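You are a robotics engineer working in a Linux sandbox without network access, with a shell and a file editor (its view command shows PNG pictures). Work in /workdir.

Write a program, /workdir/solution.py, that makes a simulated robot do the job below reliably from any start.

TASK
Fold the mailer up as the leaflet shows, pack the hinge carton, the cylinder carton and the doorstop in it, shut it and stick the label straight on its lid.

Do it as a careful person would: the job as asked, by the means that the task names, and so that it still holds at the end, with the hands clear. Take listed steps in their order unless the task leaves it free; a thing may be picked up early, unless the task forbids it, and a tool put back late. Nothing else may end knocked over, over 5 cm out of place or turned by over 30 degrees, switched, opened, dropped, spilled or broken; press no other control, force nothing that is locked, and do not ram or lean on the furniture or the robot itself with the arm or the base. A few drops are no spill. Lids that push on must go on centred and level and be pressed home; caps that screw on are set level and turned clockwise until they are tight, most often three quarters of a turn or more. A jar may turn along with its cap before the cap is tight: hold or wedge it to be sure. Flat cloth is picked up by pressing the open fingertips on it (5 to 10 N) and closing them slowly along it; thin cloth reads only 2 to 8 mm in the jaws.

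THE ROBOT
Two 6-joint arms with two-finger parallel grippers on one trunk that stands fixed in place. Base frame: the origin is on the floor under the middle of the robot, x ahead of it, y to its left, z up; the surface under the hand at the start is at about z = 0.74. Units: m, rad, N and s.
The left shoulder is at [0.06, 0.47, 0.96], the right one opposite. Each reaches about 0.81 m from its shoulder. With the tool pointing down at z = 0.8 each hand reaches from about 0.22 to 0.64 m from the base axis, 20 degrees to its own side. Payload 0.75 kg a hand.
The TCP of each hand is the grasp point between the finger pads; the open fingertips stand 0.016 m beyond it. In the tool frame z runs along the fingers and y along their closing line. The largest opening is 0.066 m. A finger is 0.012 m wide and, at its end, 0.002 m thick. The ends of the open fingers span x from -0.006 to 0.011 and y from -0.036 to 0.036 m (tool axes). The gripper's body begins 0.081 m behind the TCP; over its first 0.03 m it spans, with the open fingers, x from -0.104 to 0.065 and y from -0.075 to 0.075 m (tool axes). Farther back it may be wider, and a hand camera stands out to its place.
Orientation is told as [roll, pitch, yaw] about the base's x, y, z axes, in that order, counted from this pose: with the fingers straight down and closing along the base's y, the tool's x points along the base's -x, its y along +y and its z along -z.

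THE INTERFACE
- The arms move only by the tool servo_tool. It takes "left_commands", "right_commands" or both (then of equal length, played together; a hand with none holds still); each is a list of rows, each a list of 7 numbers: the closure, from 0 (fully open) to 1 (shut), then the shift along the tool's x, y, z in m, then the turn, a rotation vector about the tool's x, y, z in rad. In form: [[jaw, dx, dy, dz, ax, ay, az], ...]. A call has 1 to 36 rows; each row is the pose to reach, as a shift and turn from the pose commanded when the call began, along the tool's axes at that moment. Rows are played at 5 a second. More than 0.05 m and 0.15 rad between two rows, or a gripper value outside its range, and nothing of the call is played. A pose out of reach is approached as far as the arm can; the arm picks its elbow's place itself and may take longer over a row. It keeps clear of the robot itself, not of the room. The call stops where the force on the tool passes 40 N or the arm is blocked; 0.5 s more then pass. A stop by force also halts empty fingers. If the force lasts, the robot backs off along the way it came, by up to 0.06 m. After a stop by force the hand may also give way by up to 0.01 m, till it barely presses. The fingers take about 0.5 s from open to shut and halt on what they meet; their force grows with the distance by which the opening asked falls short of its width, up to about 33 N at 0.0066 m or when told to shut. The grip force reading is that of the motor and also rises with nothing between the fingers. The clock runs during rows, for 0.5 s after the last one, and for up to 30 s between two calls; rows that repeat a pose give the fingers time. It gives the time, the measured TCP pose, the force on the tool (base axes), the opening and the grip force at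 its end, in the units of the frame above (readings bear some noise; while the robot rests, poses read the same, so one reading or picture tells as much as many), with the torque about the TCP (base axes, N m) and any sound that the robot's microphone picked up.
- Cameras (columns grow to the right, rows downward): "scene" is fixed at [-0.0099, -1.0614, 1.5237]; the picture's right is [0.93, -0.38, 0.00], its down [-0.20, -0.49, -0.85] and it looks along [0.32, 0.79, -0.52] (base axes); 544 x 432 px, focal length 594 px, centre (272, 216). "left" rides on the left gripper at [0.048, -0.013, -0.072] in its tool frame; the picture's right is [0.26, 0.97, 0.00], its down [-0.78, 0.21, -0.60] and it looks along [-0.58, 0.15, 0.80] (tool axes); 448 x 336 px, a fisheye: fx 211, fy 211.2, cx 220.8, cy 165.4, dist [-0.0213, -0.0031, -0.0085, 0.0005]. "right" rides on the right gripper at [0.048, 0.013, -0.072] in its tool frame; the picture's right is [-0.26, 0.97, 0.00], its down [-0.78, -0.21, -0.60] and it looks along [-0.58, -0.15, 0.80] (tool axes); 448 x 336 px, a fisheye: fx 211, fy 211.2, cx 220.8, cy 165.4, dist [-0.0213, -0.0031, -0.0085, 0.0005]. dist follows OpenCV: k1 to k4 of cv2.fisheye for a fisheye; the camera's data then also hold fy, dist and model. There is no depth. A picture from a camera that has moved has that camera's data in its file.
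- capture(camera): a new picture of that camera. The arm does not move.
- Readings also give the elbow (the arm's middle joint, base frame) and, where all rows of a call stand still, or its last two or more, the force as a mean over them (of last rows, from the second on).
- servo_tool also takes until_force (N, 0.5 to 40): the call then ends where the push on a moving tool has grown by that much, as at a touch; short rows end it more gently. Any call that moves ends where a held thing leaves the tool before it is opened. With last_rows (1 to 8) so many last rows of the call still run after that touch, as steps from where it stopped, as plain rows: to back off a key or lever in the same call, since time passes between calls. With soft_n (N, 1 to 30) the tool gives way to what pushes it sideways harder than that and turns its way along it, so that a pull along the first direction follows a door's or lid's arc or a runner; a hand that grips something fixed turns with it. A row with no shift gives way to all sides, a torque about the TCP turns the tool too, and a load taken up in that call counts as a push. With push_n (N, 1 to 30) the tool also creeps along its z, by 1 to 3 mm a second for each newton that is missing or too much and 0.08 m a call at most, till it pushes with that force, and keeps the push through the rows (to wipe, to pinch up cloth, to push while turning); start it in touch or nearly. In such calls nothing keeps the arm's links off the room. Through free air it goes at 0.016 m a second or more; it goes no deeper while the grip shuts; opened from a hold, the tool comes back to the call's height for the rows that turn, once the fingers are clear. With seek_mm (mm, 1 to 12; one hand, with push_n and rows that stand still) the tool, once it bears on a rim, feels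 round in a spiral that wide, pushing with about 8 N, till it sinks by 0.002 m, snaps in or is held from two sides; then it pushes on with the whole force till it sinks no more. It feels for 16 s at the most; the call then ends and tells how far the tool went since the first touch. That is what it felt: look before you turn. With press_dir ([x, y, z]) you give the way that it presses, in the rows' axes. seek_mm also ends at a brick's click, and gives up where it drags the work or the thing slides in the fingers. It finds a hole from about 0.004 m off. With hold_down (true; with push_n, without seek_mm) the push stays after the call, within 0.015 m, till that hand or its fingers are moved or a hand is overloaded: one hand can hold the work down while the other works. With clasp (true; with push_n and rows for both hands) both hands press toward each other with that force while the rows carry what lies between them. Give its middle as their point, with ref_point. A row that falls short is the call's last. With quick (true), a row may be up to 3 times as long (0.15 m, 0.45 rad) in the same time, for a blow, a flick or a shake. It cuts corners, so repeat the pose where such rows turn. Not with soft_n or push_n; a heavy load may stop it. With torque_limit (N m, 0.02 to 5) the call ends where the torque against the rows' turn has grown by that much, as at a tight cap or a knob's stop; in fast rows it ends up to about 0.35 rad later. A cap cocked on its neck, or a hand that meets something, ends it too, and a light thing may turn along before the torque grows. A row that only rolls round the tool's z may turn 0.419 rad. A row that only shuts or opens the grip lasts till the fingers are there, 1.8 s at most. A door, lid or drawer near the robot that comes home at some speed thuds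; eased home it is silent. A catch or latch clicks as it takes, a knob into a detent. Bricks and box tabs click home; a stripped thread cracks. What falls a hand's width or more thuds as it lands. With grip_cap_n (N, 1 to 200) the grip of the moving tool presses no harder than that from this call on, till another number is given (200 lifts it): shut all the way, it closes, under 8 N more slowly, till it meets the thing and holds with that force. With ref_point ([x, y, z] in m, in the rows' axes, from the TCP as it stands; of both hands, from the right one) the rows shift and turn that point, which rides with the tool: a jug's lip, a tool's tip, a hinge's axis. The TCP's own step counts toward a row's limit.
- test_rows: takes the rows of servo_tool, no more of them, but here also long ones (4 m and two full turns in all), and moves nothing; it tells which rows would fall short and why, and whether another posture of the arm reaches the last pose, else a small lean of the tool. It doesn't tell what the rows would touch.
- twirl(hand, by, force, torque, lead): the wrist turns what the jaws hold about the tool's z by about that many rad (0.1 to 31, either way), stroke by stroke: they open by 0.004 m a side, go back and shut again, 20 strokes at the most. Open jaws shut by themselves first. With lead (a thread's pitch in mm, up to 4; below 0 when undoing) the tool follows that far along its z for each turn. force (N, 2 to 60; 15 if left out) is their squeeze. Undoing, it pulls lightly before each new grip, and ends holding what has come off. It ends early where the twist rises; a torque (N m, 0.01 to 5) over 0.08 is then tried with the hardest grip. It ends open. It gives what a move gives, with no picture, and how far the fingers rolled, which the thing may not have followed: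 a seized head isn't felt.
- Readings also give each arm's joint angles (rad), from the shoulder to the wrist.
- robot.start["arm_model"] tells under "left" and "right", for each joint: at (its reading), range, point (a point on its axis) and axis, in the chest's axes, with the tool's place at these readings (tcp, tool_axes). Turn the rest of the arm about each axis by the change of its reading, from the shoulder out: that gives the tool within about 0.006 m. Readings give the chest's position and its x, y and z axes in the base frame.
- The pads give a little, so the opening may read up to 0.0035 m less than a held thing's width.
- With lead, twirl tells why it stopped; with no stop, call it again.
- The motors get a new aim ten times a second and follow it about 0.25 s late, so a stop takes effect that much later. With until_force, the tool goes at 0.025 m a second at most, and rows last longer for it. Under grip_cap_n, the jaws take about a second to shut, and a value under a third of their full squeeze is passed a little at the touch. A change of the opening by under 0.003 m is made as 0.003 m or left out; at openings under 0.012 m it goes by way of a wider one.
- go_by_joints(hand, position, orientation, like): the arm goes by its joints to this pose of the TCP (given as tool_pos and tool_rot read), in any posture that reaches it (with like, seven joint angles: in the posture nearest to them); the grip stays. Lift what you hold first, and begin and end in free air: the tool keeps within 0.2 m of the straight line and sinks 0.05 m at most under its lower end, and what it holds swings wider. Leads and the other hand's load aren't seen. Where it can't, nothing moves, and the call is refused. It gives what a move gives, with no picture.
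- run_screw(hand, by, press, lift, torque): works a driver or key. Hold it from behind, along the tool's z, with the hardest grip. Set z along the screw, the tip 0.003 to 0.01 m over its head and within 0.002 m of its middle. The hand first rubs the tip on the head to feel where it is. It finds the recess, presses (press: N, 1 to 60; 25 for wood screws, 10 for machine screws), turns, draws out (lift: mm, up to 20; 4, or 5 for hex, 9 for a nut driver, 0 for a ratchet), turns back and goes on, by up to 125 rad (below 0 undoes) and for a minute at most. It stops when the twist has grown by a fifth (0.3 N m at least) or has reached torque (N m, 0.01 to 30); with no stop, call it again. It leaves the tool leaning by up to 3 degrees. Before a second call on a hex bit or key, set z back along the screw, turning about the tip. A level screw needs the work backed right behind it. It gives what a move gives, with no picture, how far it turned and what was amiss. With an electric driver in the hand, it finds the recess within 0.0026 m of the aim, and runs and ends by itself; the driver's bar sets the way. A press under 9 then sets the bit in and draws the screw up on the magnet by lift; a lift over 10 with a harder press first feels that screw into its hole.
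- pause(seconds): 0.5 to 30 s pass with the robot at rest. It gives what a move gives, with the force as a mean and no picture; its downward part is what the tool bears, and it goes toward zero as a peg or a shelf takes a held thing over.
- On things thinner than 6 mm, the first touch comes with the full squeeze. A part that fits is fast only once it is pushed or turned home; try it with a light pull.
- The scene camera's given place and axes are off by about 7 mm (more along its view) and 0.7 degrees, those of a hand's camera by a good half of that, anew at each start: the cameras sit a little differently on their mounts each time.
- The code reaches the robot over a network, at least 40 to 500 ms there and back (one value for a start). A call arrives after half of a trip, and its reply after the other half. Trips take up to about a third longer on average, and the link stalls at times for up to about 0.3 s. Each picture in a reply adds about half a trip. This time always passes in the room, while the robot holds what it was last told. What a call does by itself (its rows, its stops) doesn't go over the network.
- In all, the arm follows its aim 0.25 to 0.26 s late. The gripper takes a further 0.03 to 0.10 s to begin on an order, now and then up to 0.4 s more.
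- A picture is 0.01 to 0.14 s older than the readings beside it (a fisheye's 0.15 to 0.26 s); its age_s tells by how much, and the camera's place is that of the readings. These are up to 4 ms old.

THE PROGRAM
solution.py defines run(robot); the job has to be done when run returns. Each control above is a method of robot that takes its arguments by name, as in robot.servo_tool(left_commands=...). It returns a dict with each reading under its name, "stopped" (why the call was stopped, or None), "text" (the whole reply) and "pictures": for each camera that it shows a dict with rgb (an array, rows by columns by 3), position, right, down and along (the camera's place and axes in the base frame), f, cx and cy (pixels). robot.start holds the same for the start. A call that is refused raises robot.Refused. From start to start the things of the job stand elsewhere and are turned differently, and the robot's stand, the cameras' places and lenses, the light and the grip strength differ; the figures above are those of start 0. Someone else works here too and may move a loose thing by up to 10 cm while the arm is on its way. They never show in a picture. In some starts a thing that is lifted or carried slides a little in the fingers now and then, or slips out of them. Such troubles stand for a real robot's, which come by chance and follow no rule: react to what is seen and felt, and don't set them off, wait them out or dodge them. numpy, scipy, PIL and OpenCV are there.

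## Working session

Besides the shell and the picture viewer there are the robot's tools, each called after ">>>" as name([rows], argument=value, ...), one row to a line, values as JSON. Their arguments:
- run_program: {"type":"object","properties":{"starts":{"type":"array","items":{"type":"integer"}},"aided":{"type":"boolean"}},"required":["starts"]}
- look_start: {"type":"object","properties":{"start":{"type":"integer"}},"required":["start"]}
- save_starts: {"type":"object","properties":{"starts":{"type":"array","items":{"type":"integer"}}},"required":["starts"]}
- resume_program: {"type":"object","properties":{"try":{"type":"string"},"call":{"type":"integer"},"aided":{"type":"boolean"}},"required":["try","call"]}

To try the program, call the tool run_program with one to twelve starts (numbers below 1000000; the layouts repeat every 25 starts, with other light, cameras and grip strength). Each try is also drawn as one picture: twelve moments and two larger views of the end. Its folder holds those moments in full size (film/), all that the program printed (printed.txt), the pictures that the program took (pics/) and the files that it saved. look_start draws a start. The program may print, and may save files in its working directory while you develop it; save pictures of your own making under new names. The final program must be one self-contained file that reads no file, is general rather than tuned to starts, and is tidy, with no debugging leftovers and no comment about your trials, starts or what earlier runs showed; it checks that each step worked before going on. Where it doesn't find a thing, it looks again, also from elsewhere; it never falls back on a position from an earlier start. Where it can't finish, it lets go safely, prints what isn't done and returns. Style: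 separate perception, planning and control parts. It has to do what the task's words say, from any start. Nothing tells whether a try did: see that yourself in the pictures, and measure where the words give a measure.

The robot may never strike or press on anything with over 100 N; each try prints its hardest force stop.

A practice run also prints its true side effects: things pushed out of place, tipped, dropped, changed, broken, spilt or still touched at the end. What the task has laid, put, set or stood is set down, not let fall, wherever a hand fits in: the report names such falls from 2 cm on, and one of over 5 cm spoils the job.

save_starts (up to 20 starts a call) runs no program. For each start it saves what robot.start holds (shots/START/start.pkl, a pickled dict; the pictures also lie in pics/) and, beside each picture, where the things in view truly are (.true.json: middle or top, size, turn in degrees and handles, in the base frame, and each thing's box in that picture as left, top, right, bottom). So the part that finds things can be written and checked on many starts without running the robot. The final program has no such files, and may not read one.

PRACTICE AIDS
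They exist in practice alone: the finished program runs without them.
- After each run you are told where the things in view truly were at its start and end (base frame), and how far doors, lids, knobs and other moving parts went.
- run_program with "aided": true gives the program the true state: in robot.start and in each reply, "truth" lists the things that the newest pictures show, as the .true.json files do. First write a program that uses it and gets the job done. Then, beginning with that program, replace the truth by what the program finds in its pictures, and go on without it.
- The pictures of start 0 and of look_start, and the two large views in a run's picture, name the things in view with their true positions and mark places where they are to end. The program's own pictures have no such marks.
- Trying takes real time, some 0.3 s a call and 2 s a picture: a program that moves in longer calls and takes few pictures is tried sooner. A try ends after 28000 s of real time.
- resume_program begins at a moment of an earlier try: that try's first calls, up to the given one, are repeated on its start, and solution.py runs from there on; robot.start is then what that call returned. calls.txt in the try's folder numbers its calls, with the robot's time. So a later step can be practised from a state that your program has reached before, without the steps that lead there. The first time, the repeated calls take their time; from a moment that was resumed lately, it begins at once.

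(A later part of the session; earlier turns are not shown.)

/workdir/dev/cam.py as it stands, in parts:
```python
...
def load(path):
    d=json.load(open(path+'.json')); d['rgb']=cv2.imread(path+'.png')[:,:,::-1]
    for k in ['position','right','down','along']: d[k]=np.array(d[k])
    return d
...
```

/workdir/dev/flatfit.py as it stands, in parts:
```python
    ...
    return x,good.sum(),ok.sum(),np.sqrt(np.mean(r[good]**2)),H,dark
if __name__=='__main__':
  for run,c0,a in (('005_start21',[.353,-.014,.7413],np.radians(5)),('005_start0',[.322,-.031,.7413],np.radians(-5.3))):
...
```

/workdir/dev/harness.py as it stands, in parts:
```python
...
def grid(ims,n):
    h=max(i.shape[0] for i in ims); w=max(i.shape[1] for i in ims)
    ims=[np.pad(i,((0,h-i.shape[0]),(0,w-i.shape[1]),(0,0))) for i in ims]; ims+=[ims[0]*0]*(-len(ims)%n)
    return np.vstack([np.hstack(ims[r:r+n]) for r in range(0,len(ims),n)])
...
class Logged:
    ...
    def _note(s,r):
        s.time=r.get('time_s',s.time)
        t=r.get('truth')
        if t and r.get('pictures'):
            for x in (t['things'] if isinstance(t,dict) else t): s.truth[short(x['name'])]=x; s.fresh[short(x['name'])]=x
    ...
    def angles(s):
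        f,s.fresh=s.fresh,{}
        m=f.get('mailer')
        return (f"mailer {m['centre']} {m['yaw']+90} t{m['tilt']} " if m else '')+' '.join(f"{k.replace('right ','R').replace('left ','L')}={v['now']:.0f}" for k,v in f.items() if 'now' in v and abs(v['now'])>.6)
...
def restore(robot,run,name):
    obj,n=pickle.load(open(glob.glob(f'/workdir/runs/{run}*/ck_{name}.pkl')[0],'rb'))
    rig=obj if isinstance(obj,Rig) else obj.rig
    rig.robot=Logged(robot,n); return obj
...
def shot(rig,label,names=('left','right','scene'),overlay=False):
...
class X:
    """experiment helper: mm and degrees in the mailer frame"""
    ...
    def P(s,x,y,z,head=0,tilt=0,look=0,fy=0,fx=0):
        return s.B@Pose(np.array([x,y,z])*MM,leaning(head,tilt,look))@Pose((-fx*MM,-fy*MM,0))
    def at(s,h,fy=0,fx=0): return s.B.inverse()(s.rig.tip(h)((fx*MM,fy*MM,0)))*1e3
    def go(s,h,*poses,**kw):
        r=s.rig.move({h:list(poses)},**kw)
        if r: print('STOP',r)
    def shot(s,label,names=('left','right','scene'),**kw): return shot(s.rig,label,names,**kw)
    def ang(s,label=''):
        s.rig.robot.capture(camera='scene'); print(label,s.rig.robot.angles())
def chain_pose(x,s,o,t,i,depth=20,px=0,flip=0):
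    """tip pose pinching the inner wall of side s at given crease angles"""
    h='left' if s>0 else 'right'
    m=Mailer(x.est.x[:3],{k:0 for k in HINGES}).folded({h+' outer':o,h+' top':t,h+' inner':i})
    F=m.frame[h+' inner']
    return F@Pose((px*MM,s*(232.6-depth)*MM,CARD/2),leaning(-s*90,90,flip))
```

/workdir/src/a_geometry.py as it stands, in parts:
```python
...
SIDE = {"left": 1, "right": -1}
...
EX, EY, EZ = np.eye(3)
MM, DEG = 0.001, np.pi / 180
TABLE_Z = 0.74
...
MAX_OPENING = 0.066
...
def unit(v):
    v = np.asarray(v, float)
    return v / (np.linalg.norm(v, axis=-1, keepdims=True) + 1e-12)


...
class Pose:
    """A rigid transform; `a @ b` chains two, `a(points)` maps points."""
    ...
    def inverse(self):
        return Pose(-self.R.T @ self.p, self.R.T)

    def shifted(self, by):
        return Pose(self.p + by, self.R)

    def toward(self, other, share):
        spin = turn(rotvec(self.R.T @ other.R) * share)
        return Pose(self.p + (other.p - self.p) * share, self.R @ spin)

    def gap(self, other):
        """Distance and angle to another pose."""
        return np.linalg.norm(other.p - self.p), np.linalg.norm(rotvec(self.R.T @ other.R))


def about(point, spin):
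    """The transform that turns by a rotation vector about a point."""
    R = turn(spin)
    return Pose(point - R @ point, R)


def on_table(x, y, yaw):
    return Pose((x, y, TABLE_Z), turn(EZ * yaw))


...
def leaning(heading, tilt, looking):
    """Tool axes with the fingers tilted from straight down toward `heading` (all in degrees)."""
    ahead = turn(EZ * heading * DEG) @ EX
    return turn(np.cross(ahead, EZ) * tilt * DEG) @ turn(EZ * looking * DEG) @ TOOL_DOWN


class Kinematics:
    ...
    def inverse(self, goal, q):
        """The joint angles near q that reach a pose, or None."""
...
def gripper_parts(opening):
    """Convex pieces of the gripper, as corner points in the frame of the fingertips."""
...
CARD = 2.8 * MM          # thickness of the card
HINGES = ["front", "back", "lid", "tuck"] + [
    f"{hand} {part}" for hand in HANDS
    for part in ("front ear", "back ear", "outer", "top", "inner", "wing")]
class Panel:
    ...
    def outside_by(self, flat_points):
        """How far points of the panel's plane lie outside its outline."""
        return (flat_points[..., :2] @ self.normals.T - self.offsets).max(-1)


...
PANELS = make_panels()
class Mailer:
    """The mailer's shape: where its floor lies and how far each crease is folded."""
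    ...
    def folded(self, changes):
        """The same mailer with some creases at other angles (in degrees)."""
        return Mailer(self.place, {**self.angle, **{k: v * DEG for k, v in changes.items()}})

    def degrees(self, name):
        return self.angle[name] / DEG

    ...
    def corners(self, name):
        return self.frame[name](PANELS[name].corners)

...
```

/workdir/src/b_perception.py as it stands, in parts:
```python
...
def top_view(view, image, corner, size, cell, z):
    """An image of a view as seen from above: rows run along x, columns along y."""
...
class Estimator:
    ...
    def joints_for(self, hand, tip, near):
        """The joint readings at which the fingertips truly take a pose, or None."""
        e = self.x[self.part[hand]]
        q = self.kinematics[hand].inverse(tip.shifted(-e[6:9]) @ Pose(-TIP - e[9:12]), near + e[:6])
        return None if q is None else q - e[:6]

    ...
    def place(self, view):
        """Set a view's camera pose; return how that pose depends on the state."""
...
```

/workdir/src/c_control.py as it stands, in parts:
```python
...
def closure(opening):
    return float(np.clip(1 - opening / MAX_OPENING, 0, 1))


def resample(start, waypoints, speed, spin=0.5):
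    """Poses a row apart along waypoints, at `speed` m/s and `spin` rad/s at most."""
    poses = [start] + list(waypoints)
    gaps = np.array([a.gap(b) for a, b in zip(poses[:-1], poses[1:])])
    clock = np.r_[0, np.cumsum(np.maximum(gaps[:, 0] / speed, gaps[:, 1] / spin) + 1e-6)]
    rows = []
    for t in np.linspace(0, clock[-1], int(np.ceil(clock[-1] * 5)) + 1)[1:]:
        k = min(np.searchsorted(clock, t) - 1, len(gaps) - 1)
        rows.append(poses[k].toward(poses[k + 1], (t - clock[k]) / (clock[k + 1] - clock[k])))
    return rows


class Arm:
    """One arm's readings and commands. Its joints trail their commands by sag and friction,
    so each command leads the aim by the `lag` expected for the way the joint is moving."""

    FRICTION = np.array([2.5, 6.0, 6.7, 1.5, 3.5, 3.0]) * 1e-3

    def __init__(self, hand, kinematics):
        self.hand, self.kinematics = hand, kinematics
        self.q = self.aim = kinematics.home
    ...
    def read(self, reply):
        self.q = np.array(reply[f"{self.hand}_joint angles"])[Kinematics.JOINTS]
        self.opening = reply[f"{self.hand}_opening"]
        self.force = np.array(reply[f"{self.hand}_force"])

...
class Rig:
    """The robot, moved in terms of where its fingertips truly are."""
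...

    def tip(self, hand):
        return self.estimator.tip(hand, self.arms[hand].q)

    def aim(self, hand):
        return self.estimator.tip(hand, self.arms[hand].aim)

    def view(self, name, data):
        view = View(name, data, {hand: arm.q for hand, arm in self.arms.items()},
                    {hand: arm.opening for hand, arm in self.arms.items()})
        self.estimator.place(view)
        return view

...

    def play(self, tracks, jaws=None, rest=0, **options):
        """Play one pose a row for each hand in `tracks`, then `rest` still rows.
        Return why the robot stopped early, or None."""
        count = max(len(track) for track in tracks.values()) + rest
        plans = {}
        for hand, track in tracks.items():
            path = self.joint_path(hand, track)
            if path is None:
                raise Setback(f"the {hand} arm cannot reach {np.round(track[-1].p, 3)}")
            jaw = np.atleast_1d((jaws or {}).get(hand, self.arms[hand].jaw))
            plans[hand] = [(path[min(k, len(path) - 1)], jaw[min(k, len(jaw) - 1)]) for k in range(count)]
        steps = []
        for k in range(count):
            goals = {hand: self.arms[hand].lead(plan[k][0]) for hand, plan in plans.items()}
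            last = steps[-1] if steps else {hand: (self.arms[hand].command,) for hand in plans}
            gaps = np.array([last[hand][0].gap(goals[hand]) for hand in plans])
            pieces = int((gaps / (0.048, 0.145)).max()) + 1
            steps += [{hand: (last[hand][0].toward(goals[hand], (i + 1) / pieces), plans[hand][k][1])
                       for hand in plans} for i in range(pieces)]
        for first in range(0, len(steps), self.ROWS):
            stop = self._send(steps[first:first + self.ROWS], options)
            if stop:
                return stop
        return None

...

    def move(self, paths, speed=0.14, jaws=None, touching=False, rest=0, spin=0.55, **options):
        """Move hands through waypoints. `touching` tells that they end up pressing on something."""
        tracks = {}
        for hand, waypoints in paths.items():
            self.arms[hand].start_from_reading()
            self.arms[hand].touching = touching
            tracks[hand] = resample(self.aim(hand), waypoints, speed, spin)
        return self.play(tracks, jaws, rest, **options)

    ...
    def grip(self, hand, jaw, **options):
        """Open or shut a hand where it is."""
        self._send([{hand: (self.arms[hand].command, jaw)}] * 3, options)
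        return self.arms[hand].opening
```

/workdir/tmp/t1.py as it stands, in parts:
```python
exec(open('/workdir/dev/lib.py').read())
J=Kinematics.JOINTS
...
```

>>> resume_program(try="010_start21", call=42, aided=true)

```text
start 21: the program ran to its end; ended at 111 s after 50 calls; force stops 0; side effects: order box left side is still touched; picture: runs/012_start21/film.png
truly, at the start (base frame, m): mailer middle [0.353, -0.014, 0.741], turned -85.0 degrees; hinge carton middle [0.369, 0.321, 0.749], turned 62.0 degrees; mailer inside top [0.357, -0.014, 0.743], turned -85.0 degrees; cylinder carton middle [0.471, 0.327, 0.75], turned -37.0 degrees; doorstop middle [0.607, 0.208, 0.75], turned -28.0 degrees; label middle [0.446, -0.392, 0.815], turned -84.0 degrees; mailer right outer wall middle [0.365, -0.149, 0.741], turned to 0.0 degrees (shut 90.0, open 0.0); mailer right front ear middle [0.272, -0.149, 0.741], turned to -0.0 degrees (shut 90.0, open 0.0); mailer right wall top middle [0.368, -0.184, 0.741], turned to 0.0 degrees (shut 90.0, open 0.0); mailer front wall middle [0.26, -0.023, 0.741], turned to 0.0 degrees (shut 90.0, open 0.0); mailer right back ear middle [0.455, -0.133, 0.741], turned to 0.0 degrees (shut 90.0, open 0.0); mailer right inner wall middle [0.371, -0.218, 0.741], turned to 0.0 degrees (shut 90.0, open 0.0); mailer back wall middle [0.445, -0.006, 0.741], turned to -0.0 degrees (shut 90.0, open 0.0); mailer left outer wall middle [0.341, 0.12, 0.741], turned to 0.0 degrees (shut 90.0, open 0.0); mailer left front ear middle [0.25, 0.104, 0.741], turned to -0.0 degrees (shut 90.0, open 0.0); mailer right lid wing middle [0.547, -0.113, 0.741], turned to 0.0 degrees (shut 90.0, open 0.0)
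truly, at the end (base frame, m): mailer middle [0.359, -0.017, 0.742], turned -83.0 degrees; hinge carton middle [0.369, 0.321, 0.749], turned 62.0 degrees; mailer inside top [0.363, -0.016, 0.743], turned -83.0 degrees; cylinder carton middle [0.471, 0.327, 0.75], turned -37.0 degrees; doorstop middle [0.607, 0.208, 0.75], turned -28.0 degrees; label middle [0.446, -0.392, 0.815], turned -84.0 degrees; mailer left outer wall middle [0.343, 0.118, 0.741], turned to -0.0 degrees (shut 90.0, open 0.0); mailer left wall top middle [0.339, 0.152, 0.741], turned to 0.2 degrees (shut 90.0, open 0.0); mailer right wall top middle [0.373, -0.139, 0.805], turned to 4.5 degrees (shut 90.0, open 0.0); mailer left inner wall middle [0.335, 0.186, 0.742], turned to 0.0 degrees (shut 90.0, open 0.0); mailer right outer wall middle [0.372, -0.129, 0.772], turned to 71.8 degrees (shut 90.0, open 0.0); mailer right inner wall middle [0.373, -0.137, 0.839], turned to 19.0 degrees (shut 90.0, open 0.0); mailer left front ear middle [0.253, 0.1, 0.742], turned to 1.4 degrees (shut 90.0, open 0.0); mailer left back ear middle [0.435, 0.121, 0.742], turned to 1.4 degrees (shut 90.0, open 0.0); mailer right front ear middle [0.282, -0.154, 0.742], turned to 0.0 degrees (shut 90.0, open 0.0); mailer right back ear middle [0.464, -0.133, 0.742], turned to 0.0 degrees (shut 90.0, open 0.0)
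truly, parts that move: mailer right outer wall turns from 90 (shut) to 0 (open) degrees: 0 at the start, 0 to 141.5 on the way, 71.8 at the end; mailer right front ear turns from 90 (shut) to 0 (open) degrees: -0 at the start, -0 to -0 on the way, 0 at the end; mailer right wall top turns from 90 (shut) to 0 (open) degrees: 0 at the start, 0 to 7.8 on the way, 4.5 at the end; mailer front wall turns from 90 (shut) to 0 (open) degrees: 0 at the start, 0 to 0 on the way, 0 at the end; mailer right back ear turns from 90 (shut) to 0 (open) degrees: 0 at the start, 0 to 0 on the way, 0 at the end; mailer right inner wall turns from 90 (shut) to 0 (open) degrees: 0 at the start, 0 to 28.8 on the way, 19 at the end; mailer back wall turns from 90 (shut) to 0 (open) degrees: -0 at the start, -0 to -0 on the way, -0 at the end; mailer left outer wall turns from 90 (shut) to 0 (open) degrees: 0 at the start, 0 to 7.6 on the way, -0 at the end
90 mailer [0.356, -0.017, 0.741] 6.0 t0 Rinner=17 Rtop=5 Router=89 Lback ear=1 Lfront ear=1
rel mailer [0.356, -0.017, 0.742] 6.0 t0 Lfront ear=1 Lback ear=1 Rinner=20 Rtop=5 Router=40
5s mailer [0.357, -0.017, 0.742] 6.0 t0 Lfront ear=1 Lback ear=1 Rinner=20 Rtop=5 Router=40
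ready | mailer [0.357, -0.017, 0.741] 6.0 t0 Rtop=5 Rinner=19 Router=44 Lfront ear=1 Lback ear=1 | l:[  1.2 128.3   5.3] Fz14 o65.9 r:[   0.1 -152.6   42. ] Fz9 o0.0
push90 | mailer [0.357, -0.016, 0.755] 6.0 t8 Router=73 Louter=8 Rtop=5 Rinner=19 Lfront ear=7 Lback ear=7 | l:[  1.2 128.3   5.3] Fz16 o65.9 r:[   0.7 -108.6   50.2] Fz-5 o0.0
rel mailer [0.358, -0.017, 0.742] 6.0 t0 Rtop=5 Rinner=19 Router=40 Lfront ear=1 Lback ear=1
3s mailer [0.358, -0.017, 0.742] 6.0 t0 Rinner=19 Rtop=5 Router=40 Lfront ear=1 Lback ear=1
push90 | mailer [0.358, -0.016, 0.755] 6.0 t7 Router=74 Louter=7 Rtop=5 Rinner=19 Lfront ear=7 Lback ear=7 | l:[  1.6 128.3   5.4] Fz15 o65.9 r:[   0.7 -109.1   48.8] Fz-5 o0.0
rel mailer [0.358, -0.017, 0.742] 6.0 t0 Rinner=19 Rtop=5 Router=40 Lfront ear=1 Lback ear=1
3s mailer [0.358, -0.017, 0.742] 6.0 t0 Rinner=19 Rtop=5 Router=40 Lfront ear=1 Lback ear=1
push110 | mailer [0.358, -0.017, 0.742] 6.0 t0 Rtop=4 Router=108 Rinner=19 Lfront ear=1 Lback ear=1 | l:[  1.6 128.3   5.4] Fz14 o65.9 r:[  0.  -90.8  49.7] Fz-5 o0.0
rel mailer [0.358, -0.017, 0.742] 6.0 t0 Rtop=4 Rinner=19 Router=52 Lfront ear=1 Lback ear=1
3s mailer [0.358, -0.017, 0.742] 6.0 t0 Rtop=4 Rinner=19 Router=52 Lfront ear=1 Lback ear=1
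push130 | mailer [0.358, -0.017, 0.742] 6.0 t0 Rtop=4 Router=128 Rinner=19 Lfront ear=1 Lback ear=1 | l:[  1.6 128.3   5.4] Fz15 o65.9 r:[  0.3 -75.8  42.8] Fz1 o0.0
rel mailer [0.358, -0.017, 0.742] 6.0 t0 Rtop=4 Rinner=19 Router=64 Lfront ear=1 Lback ear=1
3s mailer [0.358, -0.017, 0.742] 6.0 t0 Rtop=4 Rinner=19 Router=64 Lfront ear=1 Lback ear=1
push150 | mailer [0.359, -0.017, 0.741] 7.0 t0 Rtop=4 Router=142 Rinner=19 Lfront ear=1 Lback ear=1 | l:[  1.6 128.3   5.4] Fz13 o65.9 r:[  1.  -66.   34.7] Fz9 o0.0
rel mailer [0.359, -0.017, 0.742] 7.0 t0 Rtop=4 Router=72 Rinner=19 Lfront ear=1 Lback ear=1
3s mailer [0.359, -0.017, 0.742] 7.0 t0 Rtop=4 Router=72 Rinner=19 Lfront ear=1 Lback ear=1
```

```bash
cd /workdir
python3 - <<'EOF'
import json,glob
t=json.load(open(glob.glob('/workdir/shots/3/pics/*scene*.true.json')[0]))
t=t['things'] if isinstance(t,dict) else t
for x in t:
    if not x['name'].startswith('mailer ') or 'lid' in x['name'] or 'tuck' in x['name']: print(x)
EOF
ls shots/3 shots/3/pics; ls tmp | head -50
```

```text
{'name': 'mailer', 'centre': [0.36, -0.127, 0.741], 'size': [0.206, 0.123, 0.003], 'yaw': -123.0, 'tilt': 0, 'foot_top_z': [0.74, 0.743], 'box': [252, 228, 302, 283]}
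{'name': 'hinge carton', 'centre': [0.413, 0.267, 0.749], 'size': [0.085, 0.052, 0.018], 'yaw': -54.0, 'tilt': 0, 'foot_top_z': [0.74, 0.758]}
{'name': 'cylinder carton', 'centre': [0.3, 0.192, 0.75], 'size': [0.075, 0.042, 0.02], 'yaw': -23.0, 'tilt': 0, 'foot_top_z': [0.74, 0.76]}
{'name': 'doorstop', 'centre': [0.287, 0.314, 0.75], 'size': [0.038, 0.038, 0.02], 'yaw': -109.0, 'tilt': 0, 'foot_top_z': [0.74, 0.76], 'box': [203, 168, 214, 178]}
{'name': 'label', 'centre': [0.318, -0.482, 0.815], 'size': [0.062, 0.08, 0.0], 'yaw': -95.0, 'tilt': 0, 'foot_top_z': [0.815, 0.816], 'box': [300, 321, 338, 349]}
shots/3:
pics
start.pkl

shots/3/pics:
000_left.json
000_left.png
000_left.true.json
000_right.json
000_right.png
000_right.true.json
000_scene.json
000_scene.png
000_scene.true.json
a.png
b.png
cam.py
cmd.py
fing.py
fing2.py
fit_005_start0.pkl
fit_005_start21.pkl
fr.py
geo.py
hy.py
m0.png
m1.png
mosaic.png
show.py
t1.py
```

```bash
cd /workdir; cat > dev/layouts.py <<'EOF'
import sys,json; sys.path.insert(0,'/workdir/dev')
from harness import *
def truth(s):
    T={}
    for f in glob.glob(f'/workdir/shots/{s}/pics/*.true.json'):
        t=json.load(open(f)); t=t['things'] if isinstance(t,dict) else t
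        for x in t: T[x['name']]=x
    return T
class Fake:
    def __init__(s,n): s.start=pickle.load(open(f'/workdir/shots/{n}/start.pkl','rb'))
if __name__=='__main__':
  ims=[]
  for s in range(25):
    T=truth(s); r=Fake(s); rig=Rig(r)
    cell=.0036; c0=np.array([.05,-.62]); size=(240,345)
    im=0
    v=rig.view('scene',r.start['pictures']['scene']); v.hidden[:]=False
    im=np.dstack([top_view(v,v.rgb[...,k],c0,size,cell,.74) for k in (2,1,0)]).astype(np.uint8).copy()
    px=lambda p:np.round((np.array(p)[...,:2]-c0)[...,::-1]/cell).astype(np.int32)
    m=T['mailer']; M=Mailer([*m['centre'][:2],(m['yaw']+90)*DEG],{k:0 for k in HINGES})
    for n in PANELS: cv2.polylines(im,[px(M.corners(n))],True,(0,255,255),1)
    for n,col in (('hinge carton',(255,128,0)),('cylinder carton',(0,255,0)),('doorstop',(0,0,255)),('label',(255,255,255))):
        if n in T:
            t=T[n]; F=on_table(*t['centre'][:2],t['yaw']*DEG); a,b=np.array(t['size'][:2])/2
            cv2.polylines(im,[px(F([(a,b,0),(a,-b,0),(-a,-b,0),(-a,b,0)]))],True,col,1)
            if n=='label':
                F=on_table(*t['centre'][:2],(t['yaw']+90)*DEG); cv2.polylines(im,[px(F([(.103,.06,0),(.103,-.06,0),(-.017,-.06,0),(-.017,.06,0)]))],True,(255,0,255),1)
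    cv2.line(im,px([.175,-.62]),px([.175,.62]),(0,0,255),1); cv2.circle(im,px([.36,0]),3,(0,0,255),-1)
    im=im[::-1,::-1].copy(); cv2.putText(im,str(s),(5,20),0,.6,(255,255,255),2); ims.append(im)
  cv2.imwrite('/workdir/tmp/a.png',grid(ims,5))
EOF
python3 dev/layouts.py
```

```text
(no output)
```

View /workdir/tmp/a.png

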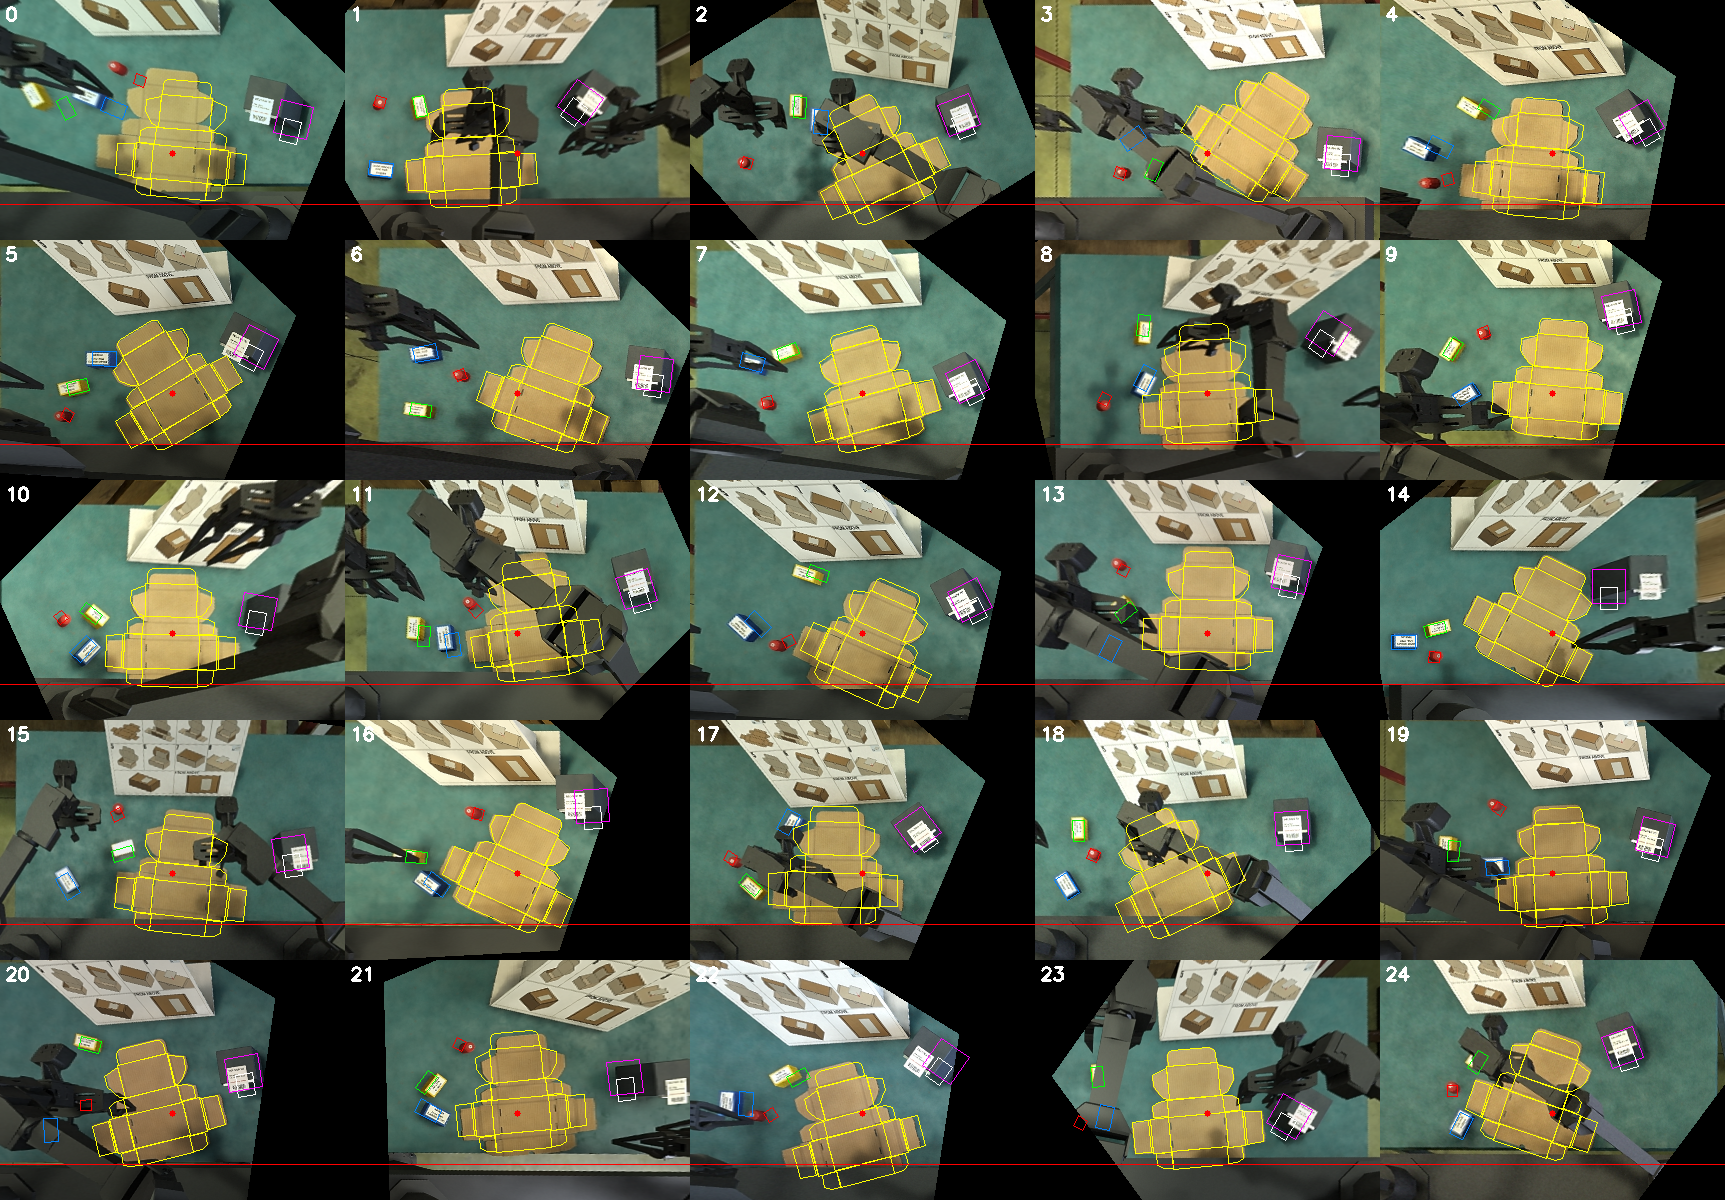

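```bash
cd /workdir; cat > solution.py <<'EOF'
import sys; sys.path.insert(0,'/workdir/dev')
from harness import *
def run(robot):
    rig=restore(robot,'010','s60'); x=X(rig); P=x.P
    x.go('left',P(0,60,20,-90,25,-90),P(0,90,20,-90,25,-90),P(0,90,8,-90,25,-90)); x.go('left',P(0,90,-1,-90,25,-90),speed=.03,touching=True)
    L=lambda y,z,t:P(0,y,z,90,t,0,fy=-33)
    x.go('right',L(-245,60,45),L(-245,7,45),L(-222,7,45),L(-215,20,45),L(-212,40,45),speed=.08)
    G=lambda o,t,i:chain_pose(x,-1,o,t,i)
    cur=rig.tip('right'); g=Pose(cur((0,-.033,0)),cur.R)
    rig.play({'right':[cur.toward(g,k/8) for k in range(1,9)]},{'right':np.arange(1,9)/8},rest=2)
    x.go('right',*[G(a,2,18) for a in np.arange(25,91,5)],speed=.08,touching=True); x.ang('90')
    for t,i in ((0,0),(-5,-10),(-10,-20),(-20,-35)):
        x.go('right',G(90,t,i),speed=.05,touching=True); x.ang(f'{t},{i}')
    x.shot('neg',('right','scene'))
    rig.grip('right',0); x.go('right',rig.tip('right')@Pose((0,0,-.04)),P(0,-280,120,90,45,0),P(0,-280,60,90,45,0),jaws={'right':0}); x.ang('rel')
    rig.grip('right',1)
    def push(a,r=50,off=4): return P(0,-103.2-r*np.cos(a*DEG)-off*np.sin(a*DEG),1.4+r*np.sin(a*DEG)-off*np.cos(a*DEG),90,min(65,max(20,170-a)),0)
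    x.go('right',P(0,-220,45,90,60,0),P(0,-150,45,90,65,0))
    x.go('right',*[push(a) for a in np.arange(70,126,5)],speed=.08); x.ang('125')
    x.go('left',P(0,120,40,-90,25,-90),P(0,220,100,-90,25,-90))
    for top in (140,155,165,172,178):
        x.go('right',push(top),speed=.04,touching=True); x.ang(f'{top} {x.at("right")} {rig.arms["right"].force}')
    x.shot('max',('right','scene'))
    x.go('right',*[push(a,50,8) for a in np.arange(170,59,-10)],P(0,-175,40,90,65,0),speed=.1); x.ang('rel')
    x.go('right',P(0,-250,150,90,20,0))
    x.go('left',P(0,60,60,-90,15,-90),P(0,60,8,-90,15,-90)); x.go('left',P(0,60,0,-90,15,-90),speed=.03,touching=True); x.ang('held')
    h=P(0,60,0,-90,15,-90)
    x.go('left',h.shifted(np.array([-.04,.03,0])),speed=.05,touching=True); x.ang(f'drag {rig.tip("left").p*1e3} {rig.arms["left"].force}')
    x.go('left',about(h.p,EZ*-.3).shifted(np.array([-.04,.03,0]))@h,speed=.05,touching=True); x.ang(f'turn {rig.tip("left").p*1e3} {rig.arms["left"].force}')
    print(h.p*1e3)
EOF
```

```text
(no output)
```

>>> resume_program(try="010_start21", call=42, aided=true)

```text
start 21: the program ran to its end; ended at 86 s after 46 calls; force stops 0; side effects: order box is still touched; picture: runs/013_start21/film.png
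truly, at the start (base frame, m): mailer middle [0.353, -0.014, 0.741], turned -85.0 degrees; hinge carton middle [0.369, 0.321, 0.749], turned 62.0 degrees; mailer inside top [0.357, -0.014, 0.743], turned -85.0 degrees; cylinder carton middle [0.471, 0.327, 0.75], turned -37.0 degrees; doorstop middle [0.607, 0.208, 0.75], turned -28.0 degrees; label middle [0.446, -0.392, 0.815], turned -84.0 degrees; mailer right outer wall middle [0.365, -0.149, 0.741], turned to 0.0 degrees (shut 90.0, open 0.0); mailer right front ear middle [0.272, -0.149, 0.741], turned to -0.0 degrees (shut 90.0, open 0.0); mailer right wall top middle [0.368, -0.184, 0.741], turned to 0.0 degrees (shut 90.0, open 0.0); mailer front wall middle [0.26, -0.023, 0.741], turned to 0.0 degrees (shut 90.0, open 0.0); mailer right back ear middle [0.455, -0.133, 0.741], turned to 0.0 degrees (shut 90.0, open 0.0); mailer right inner wall middle [0.371, -0.218, 0.741], turned to 0.0 degrees (shut 90.0, open 0.0); mailer back wall middle [0.445, -0.006, 0.741], turned to -0.0 degrees (shut 90.0, open 0.0); mailer left outer wall middle [0.341, 0.12, 0.741], turned to 0.0 degrees (shut 90.0, open 0.0); mailer left front ear middle [0.25, 0.104, 0.741], turned to -0.0 degrees (shut 90.0, open 0.0); mailer right lid wing middle [0.547, -0.113, 0.741], turned to 0.0 degrees (shut 90.0, open 0.0)
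truly, at the end (base frame, m): mailer middle [0.333, 0.044, 0.742], turned -95.0 degrees; hinge carton middle [0.368, 0.326, 0.749], turned 62.0 degrees; mailer inside top [0.337, 0.044, 0.743], turned -95.0 degrees; cylinder carton middle [0.471, 0.327, 0.75], turned -37.0 degrees; doorstop middle [0.607, 0.208, 0.75], turned -28.0 degrees; label middle [0.447, -0.392, 0.815], turned -84.0 degrees; mailer front wall middle [0.241, 0.052, 0.742], turned to 0.0 degrees (shut 90.0, open 0.0); mailer left outer wall middle [0.345, 0.179, 0.742], turned to 0.0 degrees (shut 90.0, open 0.0); mailer left front ear middle [0.253, 0.179, 0.742], turned to 0.1 degrees (shut 90.0, open 0.0); mailer back wall middle [0.426, 0.036, 0.742], turned to -0.0 degrees (shut 90.0, open 0.0); mailer left wall top middle [0.348, 0.213, 0.742], turned to -0.0 degrees (shut 90.0, open 0.0); mailer right outer wall middle [0.323, -0.073, 0.77], turned to 63.4 degrees (shut 90.0, open 0.0); mailer left back ear middle [0.435, 0.163, 0.742], turned to 0.1 degrees (shut 90.0, open 0.0); mailer right wall top middle [0.322, -0.088, 0.801], turned to 0.0 degrees (shut 90.0, open 0.0); mailer right front ear middle [0.231, -0.075, 0.742], turned to 0.0 degrees (shut 90.0, open 0.0); mailer left inner wall middle [0.35, 0.248, 0.742], turned to 0.0 degrees (shut 90.0, open 0.0)
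truly, parts that move: mailer right outer wall turns from 90 (shut) to 0 (open) degrees: 0 at the start, 0 to 126.3 on the way, 63.4 at the end; mailer right front ear turns from 90 (shut) to 0 (open) degrees: -0 at the start, -0 to -0 on the way, 0 at the end; mailer right wall top turns from 90 (shut) to 0 (open) degrees: 0 at the start, -12.6 to 9 on the way, 0 at the end; mailer front wall turns from 90 (shut) to 0 (open) degrees: 0 at the start, 0 to 0 on the way, 0 at the end; mailer right back ear turns from 90 (shut) to 0 (open) degrees: 0 at the start, 0 to 0.1 on the way, 0 at the end; mailer right inner wall turns from 90 (shut) to 0 (open) degrees: 0 at the start, -68.5 to 28.2 on the way, -27.3 at the end; mailer back wall turns from 90 (shut) to 0 (open) degrees: -0 at the start, -0 to -0 on the way, -0 at the end; mailer left outer wall turns from 90 (shut) to 0 (open) degrees: 0 at the start, 0 to 0.1 on the way, 0 at the end
90 mailer [0.356, -0.017, 0.741] 6.0 t0 Rinner=19 Rtop=6 Router=86
0,0 mailer [0.356, -0.017, 0.741] 6.0 t0 Rinner=3 Rtop=-1 Router=89
-5,-10 mailer [0.356, -0.017, 0.741] 6.0 t0 Rinner=-15 Rtop=-1 Router=91
-10,-20 mailer [0.356, -0.017, 0.741] 6.0 t0 Rinner=-24 Rtop=-9 Router=93
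-20,-35 mailer [0.355, -0.017, 0.742] 6.0 t0 Rinner=-46 Rtop=-13 Router=94
neg | mailer [0.355, -0.017, 0.741] 6.0 t0 Rinner=-46 Rtop=-13 Router=94 | l:[ 0.5 89.2  3.4] Fz11 o65.9 r:[   1.1 -137.9   96.2] Fz6 o1.7
rel mailer [0.356, -0.017, 0.741] 6.0 t0 Rinner=-18 Rtop=1
125 mailer [0.356, -0.017, 0.741] 6.0 t0 Rtop=1 Router=123 Rinner=-17
140 [ -0.5 -67.6  37.6] [-5.8 -5.9  3.5] mailer [0.352, 0.038, 0.741] -1.0 t0 Router=82 Rinner=-16
155 [  3.8 -59.2  32.1] [-5.  -7.6  5.7] mailer [0.353, 0.038, 0.741] -1.0 t0 Router=106 Rtop=-8 Rinner=-37
165 [  4.9 -56.   24.6] [-3.7 -7.7  6.6] mailer [0.353, 0.038, 0.741] -1.0 t0 Router=116 Rtop=-12 Rinner=-48
172 [  4.8 -54.5  17.8] [-4.7 -7.3  6.6] mailer [0.352, 0.038, 0.741] -1.0 t0 Router=122 Rtop=-12 Rinner=-59
178 [  3.7 -52.7  12.2] [-4.7 -7.2  6.2] mailer [0.352, 0.038, 0.741] -1.0 t0 Router=126 Rtop=-12 Rinner=-68
max | mailer [0.352, 0.038, 0.741] -1.0 t0 Router=126 Rtop=-12 Rinner=-68 | l:[ -0.8 221.4  99.5] Fz-4 o65.9 r:[  3.7 -52.7  12.2] Fz6 o0.0
rel mailer [0.351, 0.038, 0.742] -1.0 t0 Rinner=-27 Router=66
held mailer [0.352, 0.037, 0.741] -1.0 t0 Router=65
drag [315.   76.5 745.8] [ 7.5 -8.4 -1.6] mailer [0.333, 0.043, 0.741] -5.0 t0 Router=64
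turn [313.1  74.7 745.7] [-5.3  4.2  4.2] mailer [0.333, 0.044, 0.742] -5.0 t0 Router=63
[351.7  49.5 740. ]
```

```bash
cd /workdir
python3 - <<'EOF'
import re
p='/workdir/src/c_control.py'; s=open(p).read()
old=s[s.index('def resample'):s.index('class Arm:')]
new='''def resample(start, waypoints, speed, spin):
    """Holds a row apart along waypoints, at `speed` m/s and `spin` rad/s at most."""
    holds = [start] + list(waypoints)
    seconds = [max(*np.divide(a.gap(b), (speed, spin)), abs(a.opening - b.opening) / speed) + 1e-6
               for a, b in zip(holds[:-1], holds[1:])]
    clock = np.r_[0, np.cumsum(seconds)]
    rows = []
    for t in np.linspace(0, clock[-1], int(np.ceil(clock[-1] * 5)) + 1)[1:]:
        k = min(np.searchsorted(clock, t) - 1, len(seconds) - 1)
        rows.append(holds[k].toward(holds[k + 1], (t - clock[k]) / seconds[k]))
    return rows


'''
s=s.replace(old,new)
s=s.replace('''    def tip(self, hand):
        return self.estimator.tip(hand, self.arms[hand].q)

    def aim(self, hand):
        return self.estimator.tip(hand, self.arms[hand].aim)
''','''    def tip(self, hand):
        return Hold(self.estimator.tip(hand, self.arms[hand].q), self.arms[hand].opening)

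    def aim(self, hand):
        return Hold(self.estimator.tip(hand, self.arms[hand].aim), (1 - self.arms[hand].jaw) * MAX_OPENING)
''')
s=s.replace('def play(self, tracks, jaws=None, rest=0, **options):','def play(self, tracks, rest=0, **options):')
s=s.replace('Play one pose a row','Play one hold a row')
s=s.replace('''            jaw = np.atleast_1d((jaws or {}).get(hand, self.arms[hand].jaw))
            plans[hand] = [(path[min(k, len(path) - 1)], jaw[min(k, len(jaw) - 1)]) for k in range(count)]
''','''            plan = [(q, closure(hold.opening)) for q, hold in zip(path, track)]
            plans[hand] = plan + plan[-1:] * (count - len(plan))
''')
s=s.replace('speed=0.14, jaws=None, touching','speed=0.14, touching').replace('self.play(tracks, jaws, rest, **options)','self.play(tracks, rest, **options)')
open(p,'w').write(s)
p='/workdir/src/a_geometry.py'; s=open(p).read()
s=s.replace('''def about(point, spin):''','''class Hold(Pose):
    """A pose of the point between a gripper's fingertips, and the opening between them."""

    def __init__(self, pose, opening):
        super().__init__(pose.p, pose.R)
        self.opening = opening

    def moved(self, transform):
        return Hold(transform @ self, self.opening)

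    def shifted(self, by):
        return Hold(super().shifted(by), self.opening)

    def backed(self, by):
        return self.shifted(-self.R[:, 2] * by)

    def opened(self, opening):
        return Hold(self, opening)

    def toward(self, other, share):
        return Hold(super().toward(other, share), self.opening + (other.opening - self.opening) * share)

    def sided(self, hand):
        """A hold given for the left hand, for either hand."""
        flip = np.array([1, SIDE[hand], 1])
        return Hold(Pose(self.p * flip, self.R * np.outer(flip, flip)), self.opening)


def about(point, spin):''')
open(p,'w').write(s)
EOF
cat > dev/check.py <<'EOF'
"""dev: clearance of planned holds (mailer frame) from panels, table, stand, other hand; reach; drawing"""
import sys; sys.path.insert(0,'/workdir/dev')
from harness import *
from layouts import Fake
from scipy.spatial import ConvexHull
FLAT=Mailer((0,0,0),{k:0 for k in HINGES}); DOWN=Pose((0,0,-TABLE_Z))
def panel_points(p):
    g=np.mgrid[-.13:.31:.002,-.24:.24:.002].reshape(2,-1).T
    g=g[p.outside_by(g)<=0]
    c=p.corners[:,:2]; e=np.vstack([np.linspace(a,b,int(np.linalg.norm(b-a)/.001)+2) for a,b in zip(c,np.roll(c,-1,0))])
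    g=np.vstack([g,e]); return np.vstack([np.c_[g,np.zeros(len(g))],np.c_[g,np.full(len(g),CARD)]])
PTS={n:panel_points(p) for n,p in PANELS.items()}
PN=['f+','b+','f-','b-','body','neck','d405','eye']
def hulls(op): return [ConvexHull(p).equations for p in gripper_parts(op)]
def clear(hold,m,limit=.008):
    out=[]; H=hulls(hold.opening); parts=gripper_parts(hold.opening)
    for n in PANELS:
        q=(hold.inverse()@DOWN@m.frame[n])(PTS[n]); best=[]
        for k,E in enumerate(H):
            lo,hi=parts[k].min(0)-limit,parts[k].max(0)+limit
            w=q[((q>lo)&(q<hi)).all(1)]
            if len(w):
                d=(w@E[:,:3].T+E[:,3]).max(1).min()
                if d<limit: best.append((d,PN[k]))
        out+=[f"{n.replace('left ','L').replace('right ','R')}:{k}{d*1e3:+.0f}" for d,k in sorted(best)[:2]]
    return out
def surface(hold):
    P=[]
    for p in gripper_parts(hold.opening):
        s=np.linspace(0,1,9)[:,None,None,None]; P.append((p[:,None]*s+p[None]*(1-s)).reshape(-1,3))
    return hold(np.vstack(P))
def between(a,b):
    q=a.inverse()(surface(b)); r=b.inverse()(surface(a))
    return min(min((w@E[:,:3].T+E[:,3]).max(1).min() for E in hulls(h.opening)) for w,h in((q,a),(r,b)))
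RIG=Rig(Fake(21))
def report(hand,keys,place=(.37,0,0),other=None,q=None):
    B=on_table(place[0],place[1],place[2]*DEG); q=RIG.arms[hand].q if q is None else q; prev=RIG.estimator.tip(hand,q)
    for hold,ang in keys:
        m=FLAT.folded(ang); g=B@hold; q0=q
        for s in np.linspace(0,1,12)[1:]:
            q1=RIG.estimator.joints_for(hand,Pose.toward(prev,g,s),q)
            if q1 is not None: q=q1
        prev=g
        S=surface(hold); W=B(S); low=W[W[:,2]<.86]
        body=hold(np.vstack(gripper_parts(hold.opening)[4:]))[:,2].min()
        print(f"{str(hold.p*1e3):22s} o{hold.opening*1e3:2.0f} z{S[:,2].min()*1e3:3.0f}/{body*1e3:3.0f} st{(low[:,0].min()-.175)*1e3 if len(low) else 999:4.0f}",
              'NOIK' if q1 is None else f"q3 {q[2]:.2f} q4 {q[3]:.1f} q5 {q[4]:.2f} q6 {q[5]:.1f}", f"oth{between(hold,other)*1e3:.0f}" if other is not None else '',*clear(hold,m))
    return q
def render(items,views=((200,25),(270,0),(180,0),(180,89)),S=1.0,size=420,centre=(0,60,70)):
    rows=[]
    for holds,ang in items:
        m=FLAT.folded(ang); ims=[]
        for az,el in views:
            d=np.array([np.cos(az*DEG)*np.cos(el*DEG),np.sin(az*DEG)*np.cos(el*DEG),np.sin(el*DEG)]); r=unit(np.cross(EZ,d)); u=np.cross(d,r)
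            px=lambda P:np.round(np.c_[(P*1e3-centre)@r,-(P*1e3-centre)@u]*S+size/2).astype(np.int32)
            im=np.full((size,size,3),255,np.uint8); faces=[]
            for n in PANELS: c=DOWN(m.corners(n)); faces.append((c.mean(0)@d-(1 if abs(c[:,2]).max()<.004 else 0),px(c),(110,170,215)))
            for h in holds:
                for p in gripper_parts(h.opening): c=h(p); faces.append((c.mean(0)@d,cv2.convexHull(px(c))[:,0],(120,120,120)))
            for _,c,col in sorted(faces,key=lambda f:f[0]):
                o=im.copy(); cv2.fillConvexPoly(o,c,col); im=cv2.addWeighted(im,.35,o,.65,0); cv2.polylines(im,[c],True,(0,0,0),1)
            ims.append(im)
        rows+=ims
    cv2.imwrite('/workdir/tmp/a.png',grid(rows,4))
EOF
cat > src/d_planning.py <<'EOF'
# ======================================================================================
# Planning
# ======================================================================================
# Strokes are laid out for the left hand, in the mailer's frame, in mm and degrees.

def at(point, axes, opening=66.0, finger=0):
    """The hold that puts one fingertip (+1 or -1 along the tool's y), or their middle, at a point."""
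    middle = np.asarray(point, float) - axes[:, 1] * finger * opening / 2
    return Hold(Pose(middle * MM, axes), opening * MM)


def on_panel(name, angles, pose, opening):
    """A hold that rides on a panel, given as if the blank lay flat."""
    shape = Mailer((0, 0, 0), {hinge: angles.get(hinge, 0) * DEG for hinge in HINGES})
    return Hold(shape.base.inverse() @ shape.frame[name] @ pose, opening * MM)


def swing(pivot, outward, radius, angle, behind=0.0):
    """A point at or `behind` a flap that is folded up by `angle` about a level crease."""
    c, s = np.cos(angle * DEG), np.sin(angle * DEG)
    return np.array([*pivot, 1.4]) + np.asarray(outward) * (radius * c + behind * s) + EZ * (radius * s - behind * c)


def edge_lift(pivot, outward, length, axes, finger, top, dig=0.0):
    """Skim the table up to a flap's edge, press on the edge, and swing it up by friction."""
    def point(radius, angle, lower=0.0):
        return at(swing(pivot, outward, radius, angle) - EZ * lower, axes, finger=finger)

    reach = [point(length + 14, 0, -25), point(length + 11, 0, -5)]
    touch = [point(length + 4, 0, 0.8 + dig), point(length - 3 - dig, 0, 1.3 + dig)]
    lift = [point(length - 3.5 - dig, angle) for angle in np.linspace(6, top, 9)]
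    return reach, touch, lift, [point(length + 14, top)]


def wing_pinch(back, lid, wing, opening=0.0):
    pose = Pose(np.array([195, 123, 1.4]) * MM, leaning(-90, 90, 0))
    return on_panel("left wing", {"back": back, "lid": lid, "left wing": wing}, pose, opening)


def back_wall_keys(wing, over):
    keys = [(0, 0, wing), (20, 0, wing), (40, -3, 35), (60, -6, 20), (80, -10, 5), (100, -14, -5), (120, -18, -12),
            (140, -22, -18), (over, -26, -20)]
    return keys


def inner_wall_hold(z):
    return at((0, 212, z), leaning(-90, 8, 90))
EOF
cat > tmp/t1.py <<'EOF'
import sys; sys.path.insert(0,'/workdir/dev')
from check import *
H=inner_wall_hold(3).sided('right')
report('right',[(H,{}),(H,{'back':90}),(H,{'back':130,'lid':-20}),(H,{'back':165,'lid':-26})])
r,t,l,o=edge_lift((195,92),EY,53,leaning(-90,20,0),1,75)
K=[(k,{}) for k in r+t]+[(l[4],{'left wing':40}),(l[-1],{'left wing':75}),(o[0],{'left wing':36})]
K+=[(wing_pinch(0,0,45,40).backed(.035),{'left wing':36}),(wing_pinch(0,0,45,40),{'left wing':36})]
K+=[(wing_pinch(*k,2.8),dict(zip(('back','lid','left wing'),k))) for k in back_wall_keys(45,165)]
report('left',K,other=H)
render([([k,H],a) for k,a in (K[9],K[14],K[-1])],S=.65)
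EOF
python3 tmp/t1.py
```

```text
[   0. -212.    3.]    o66 z  2/ 81 st 119 q3 1.97 q4 0.2 q5 0.59 q6 2.0  Rinner:f+-0 Rinner:f--0
[   0. -212.    3.]    o66 z  2/ 81 st 119 q3 1.97 q4 0.2 q5 0.59 q6 2.0  Rinner:f+-0 Rinner:f--0
[   0. -212.    3.]    o66 z  2/ 81 st 119 q3 1.97 q4 0.2 q5 0.59 q6 2.0  Rinner:f+-0 Rinner:f--0
[   0. -212.    3.]    o66 z  2/ 81 st 119 q3 1.97 q4 0.2 q5 0.59 q6 2.0  Rinner:f+-0 Rinner:f--0
[195.  128.   37.7]    o66 z 26/ 91 st 330 q3 0.82 q4 0.3 q5 1.15 q6 0.4 oth215
[195.  125.   17.7]    o66 z  6/ 71 st 330 q3 0.81 q4 0.3 q5 1.12 q6 0.4 oth219
[195.  118.   11.9]    o66 z -0/ 65 st 330 q3 0.77 q4 0.3 q5 1.12 q6 0.4 oth215 Lwing:f++4
[195.  111.   11.4]    o66 z -1/ 64 st 330 q3 0.73 q4 0.3 q5 1.14 q6 0.4 oth208 Lwing:f+-1
[195.   98.6  44.8]    o66 z 33/ 98 st 330 q3 0.64 q4 0.3 q5 1.23 q6 0.4 oth185 Lwing:f+-1
[195.   73.8  60.5]    o66 z 49/113 st 360 NOIK oth157 Lwing:f+-1
[195.   78.3  77.4]    o66 z 65/130 st 366 q3 0.35 q4 0.3 q5 1.41 q6 0.5 oth156
[195.  138.7  48.1]    o40 z 33/ 54 st 330 q3 1.13 q4 0.9 q5 0.99 q6 -0.2 oth235
[195.  113.9  23.3]    o40 z  8/ 29 st 330 q3 1.05 q4 0.9 q5 0.96 q6 -0.1 oth207
[195.  113.9  23.3]    o 3 z 21/ 29 st 330 q3 1.05 q4 0.9 q5 0.96 q6 -0.1 oth216 Lwing:f+-0 Lwing:f-+0
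[179.5 113.9  67.7]    o 3 z 63/ 63 st 292 q3 1.47 q4 1.2 q5 0.62 q6 -0.6 oth203 Lwing:f+-0 Lwing:f-+0
[155.4 117.4  98.5]    o 3 z 69/ 69 st 259 q3 1.75 q4 1.8 q5 0.68 q6 -1.5 oth220 Lwing:f+-0 Lwing:f-+0
[125.8 121.1 119.2]    o 3 z 70/ 70 st 237 q3 1.85 q4 2.0 q5 1.04 q6 -2.0 oth230 Lwing:f--0 Lwing:f++0
[ 94.  122.9 130.6]    o 3 z 68/ 68 st 233 q3 1.82 q4 1.9 q5 1.33 q6 -2.3 oth277 Lwing:f+-0 Lwing:f--0
[ 58.1 122.9 133.6]    o 3 z 71/ 71 st 183 q3 1.82 q4 1.8 q5 1.45 q6 -2.5 oth288 Lwing:f--0 Lwing:f+-0
[ 21.6 122.3 126.2]    o 3 z 66/ 66 st 160 q3 1.87 q4 1.7 q5 1.46 q6 -2.8 oth280 Lwing:f+-0 Lwing:f-+0
[-11.5 121.5 108.6]    o 3 z 56/ 56 st 128 NOIK oth264 Lwing:f--0 Lwing:f++0
[-45.6 121.1  71.9]    o 3 z 20/ 20 st  91 NOIK oth243 Lwing:f+-0 Lwing:f-+0
```

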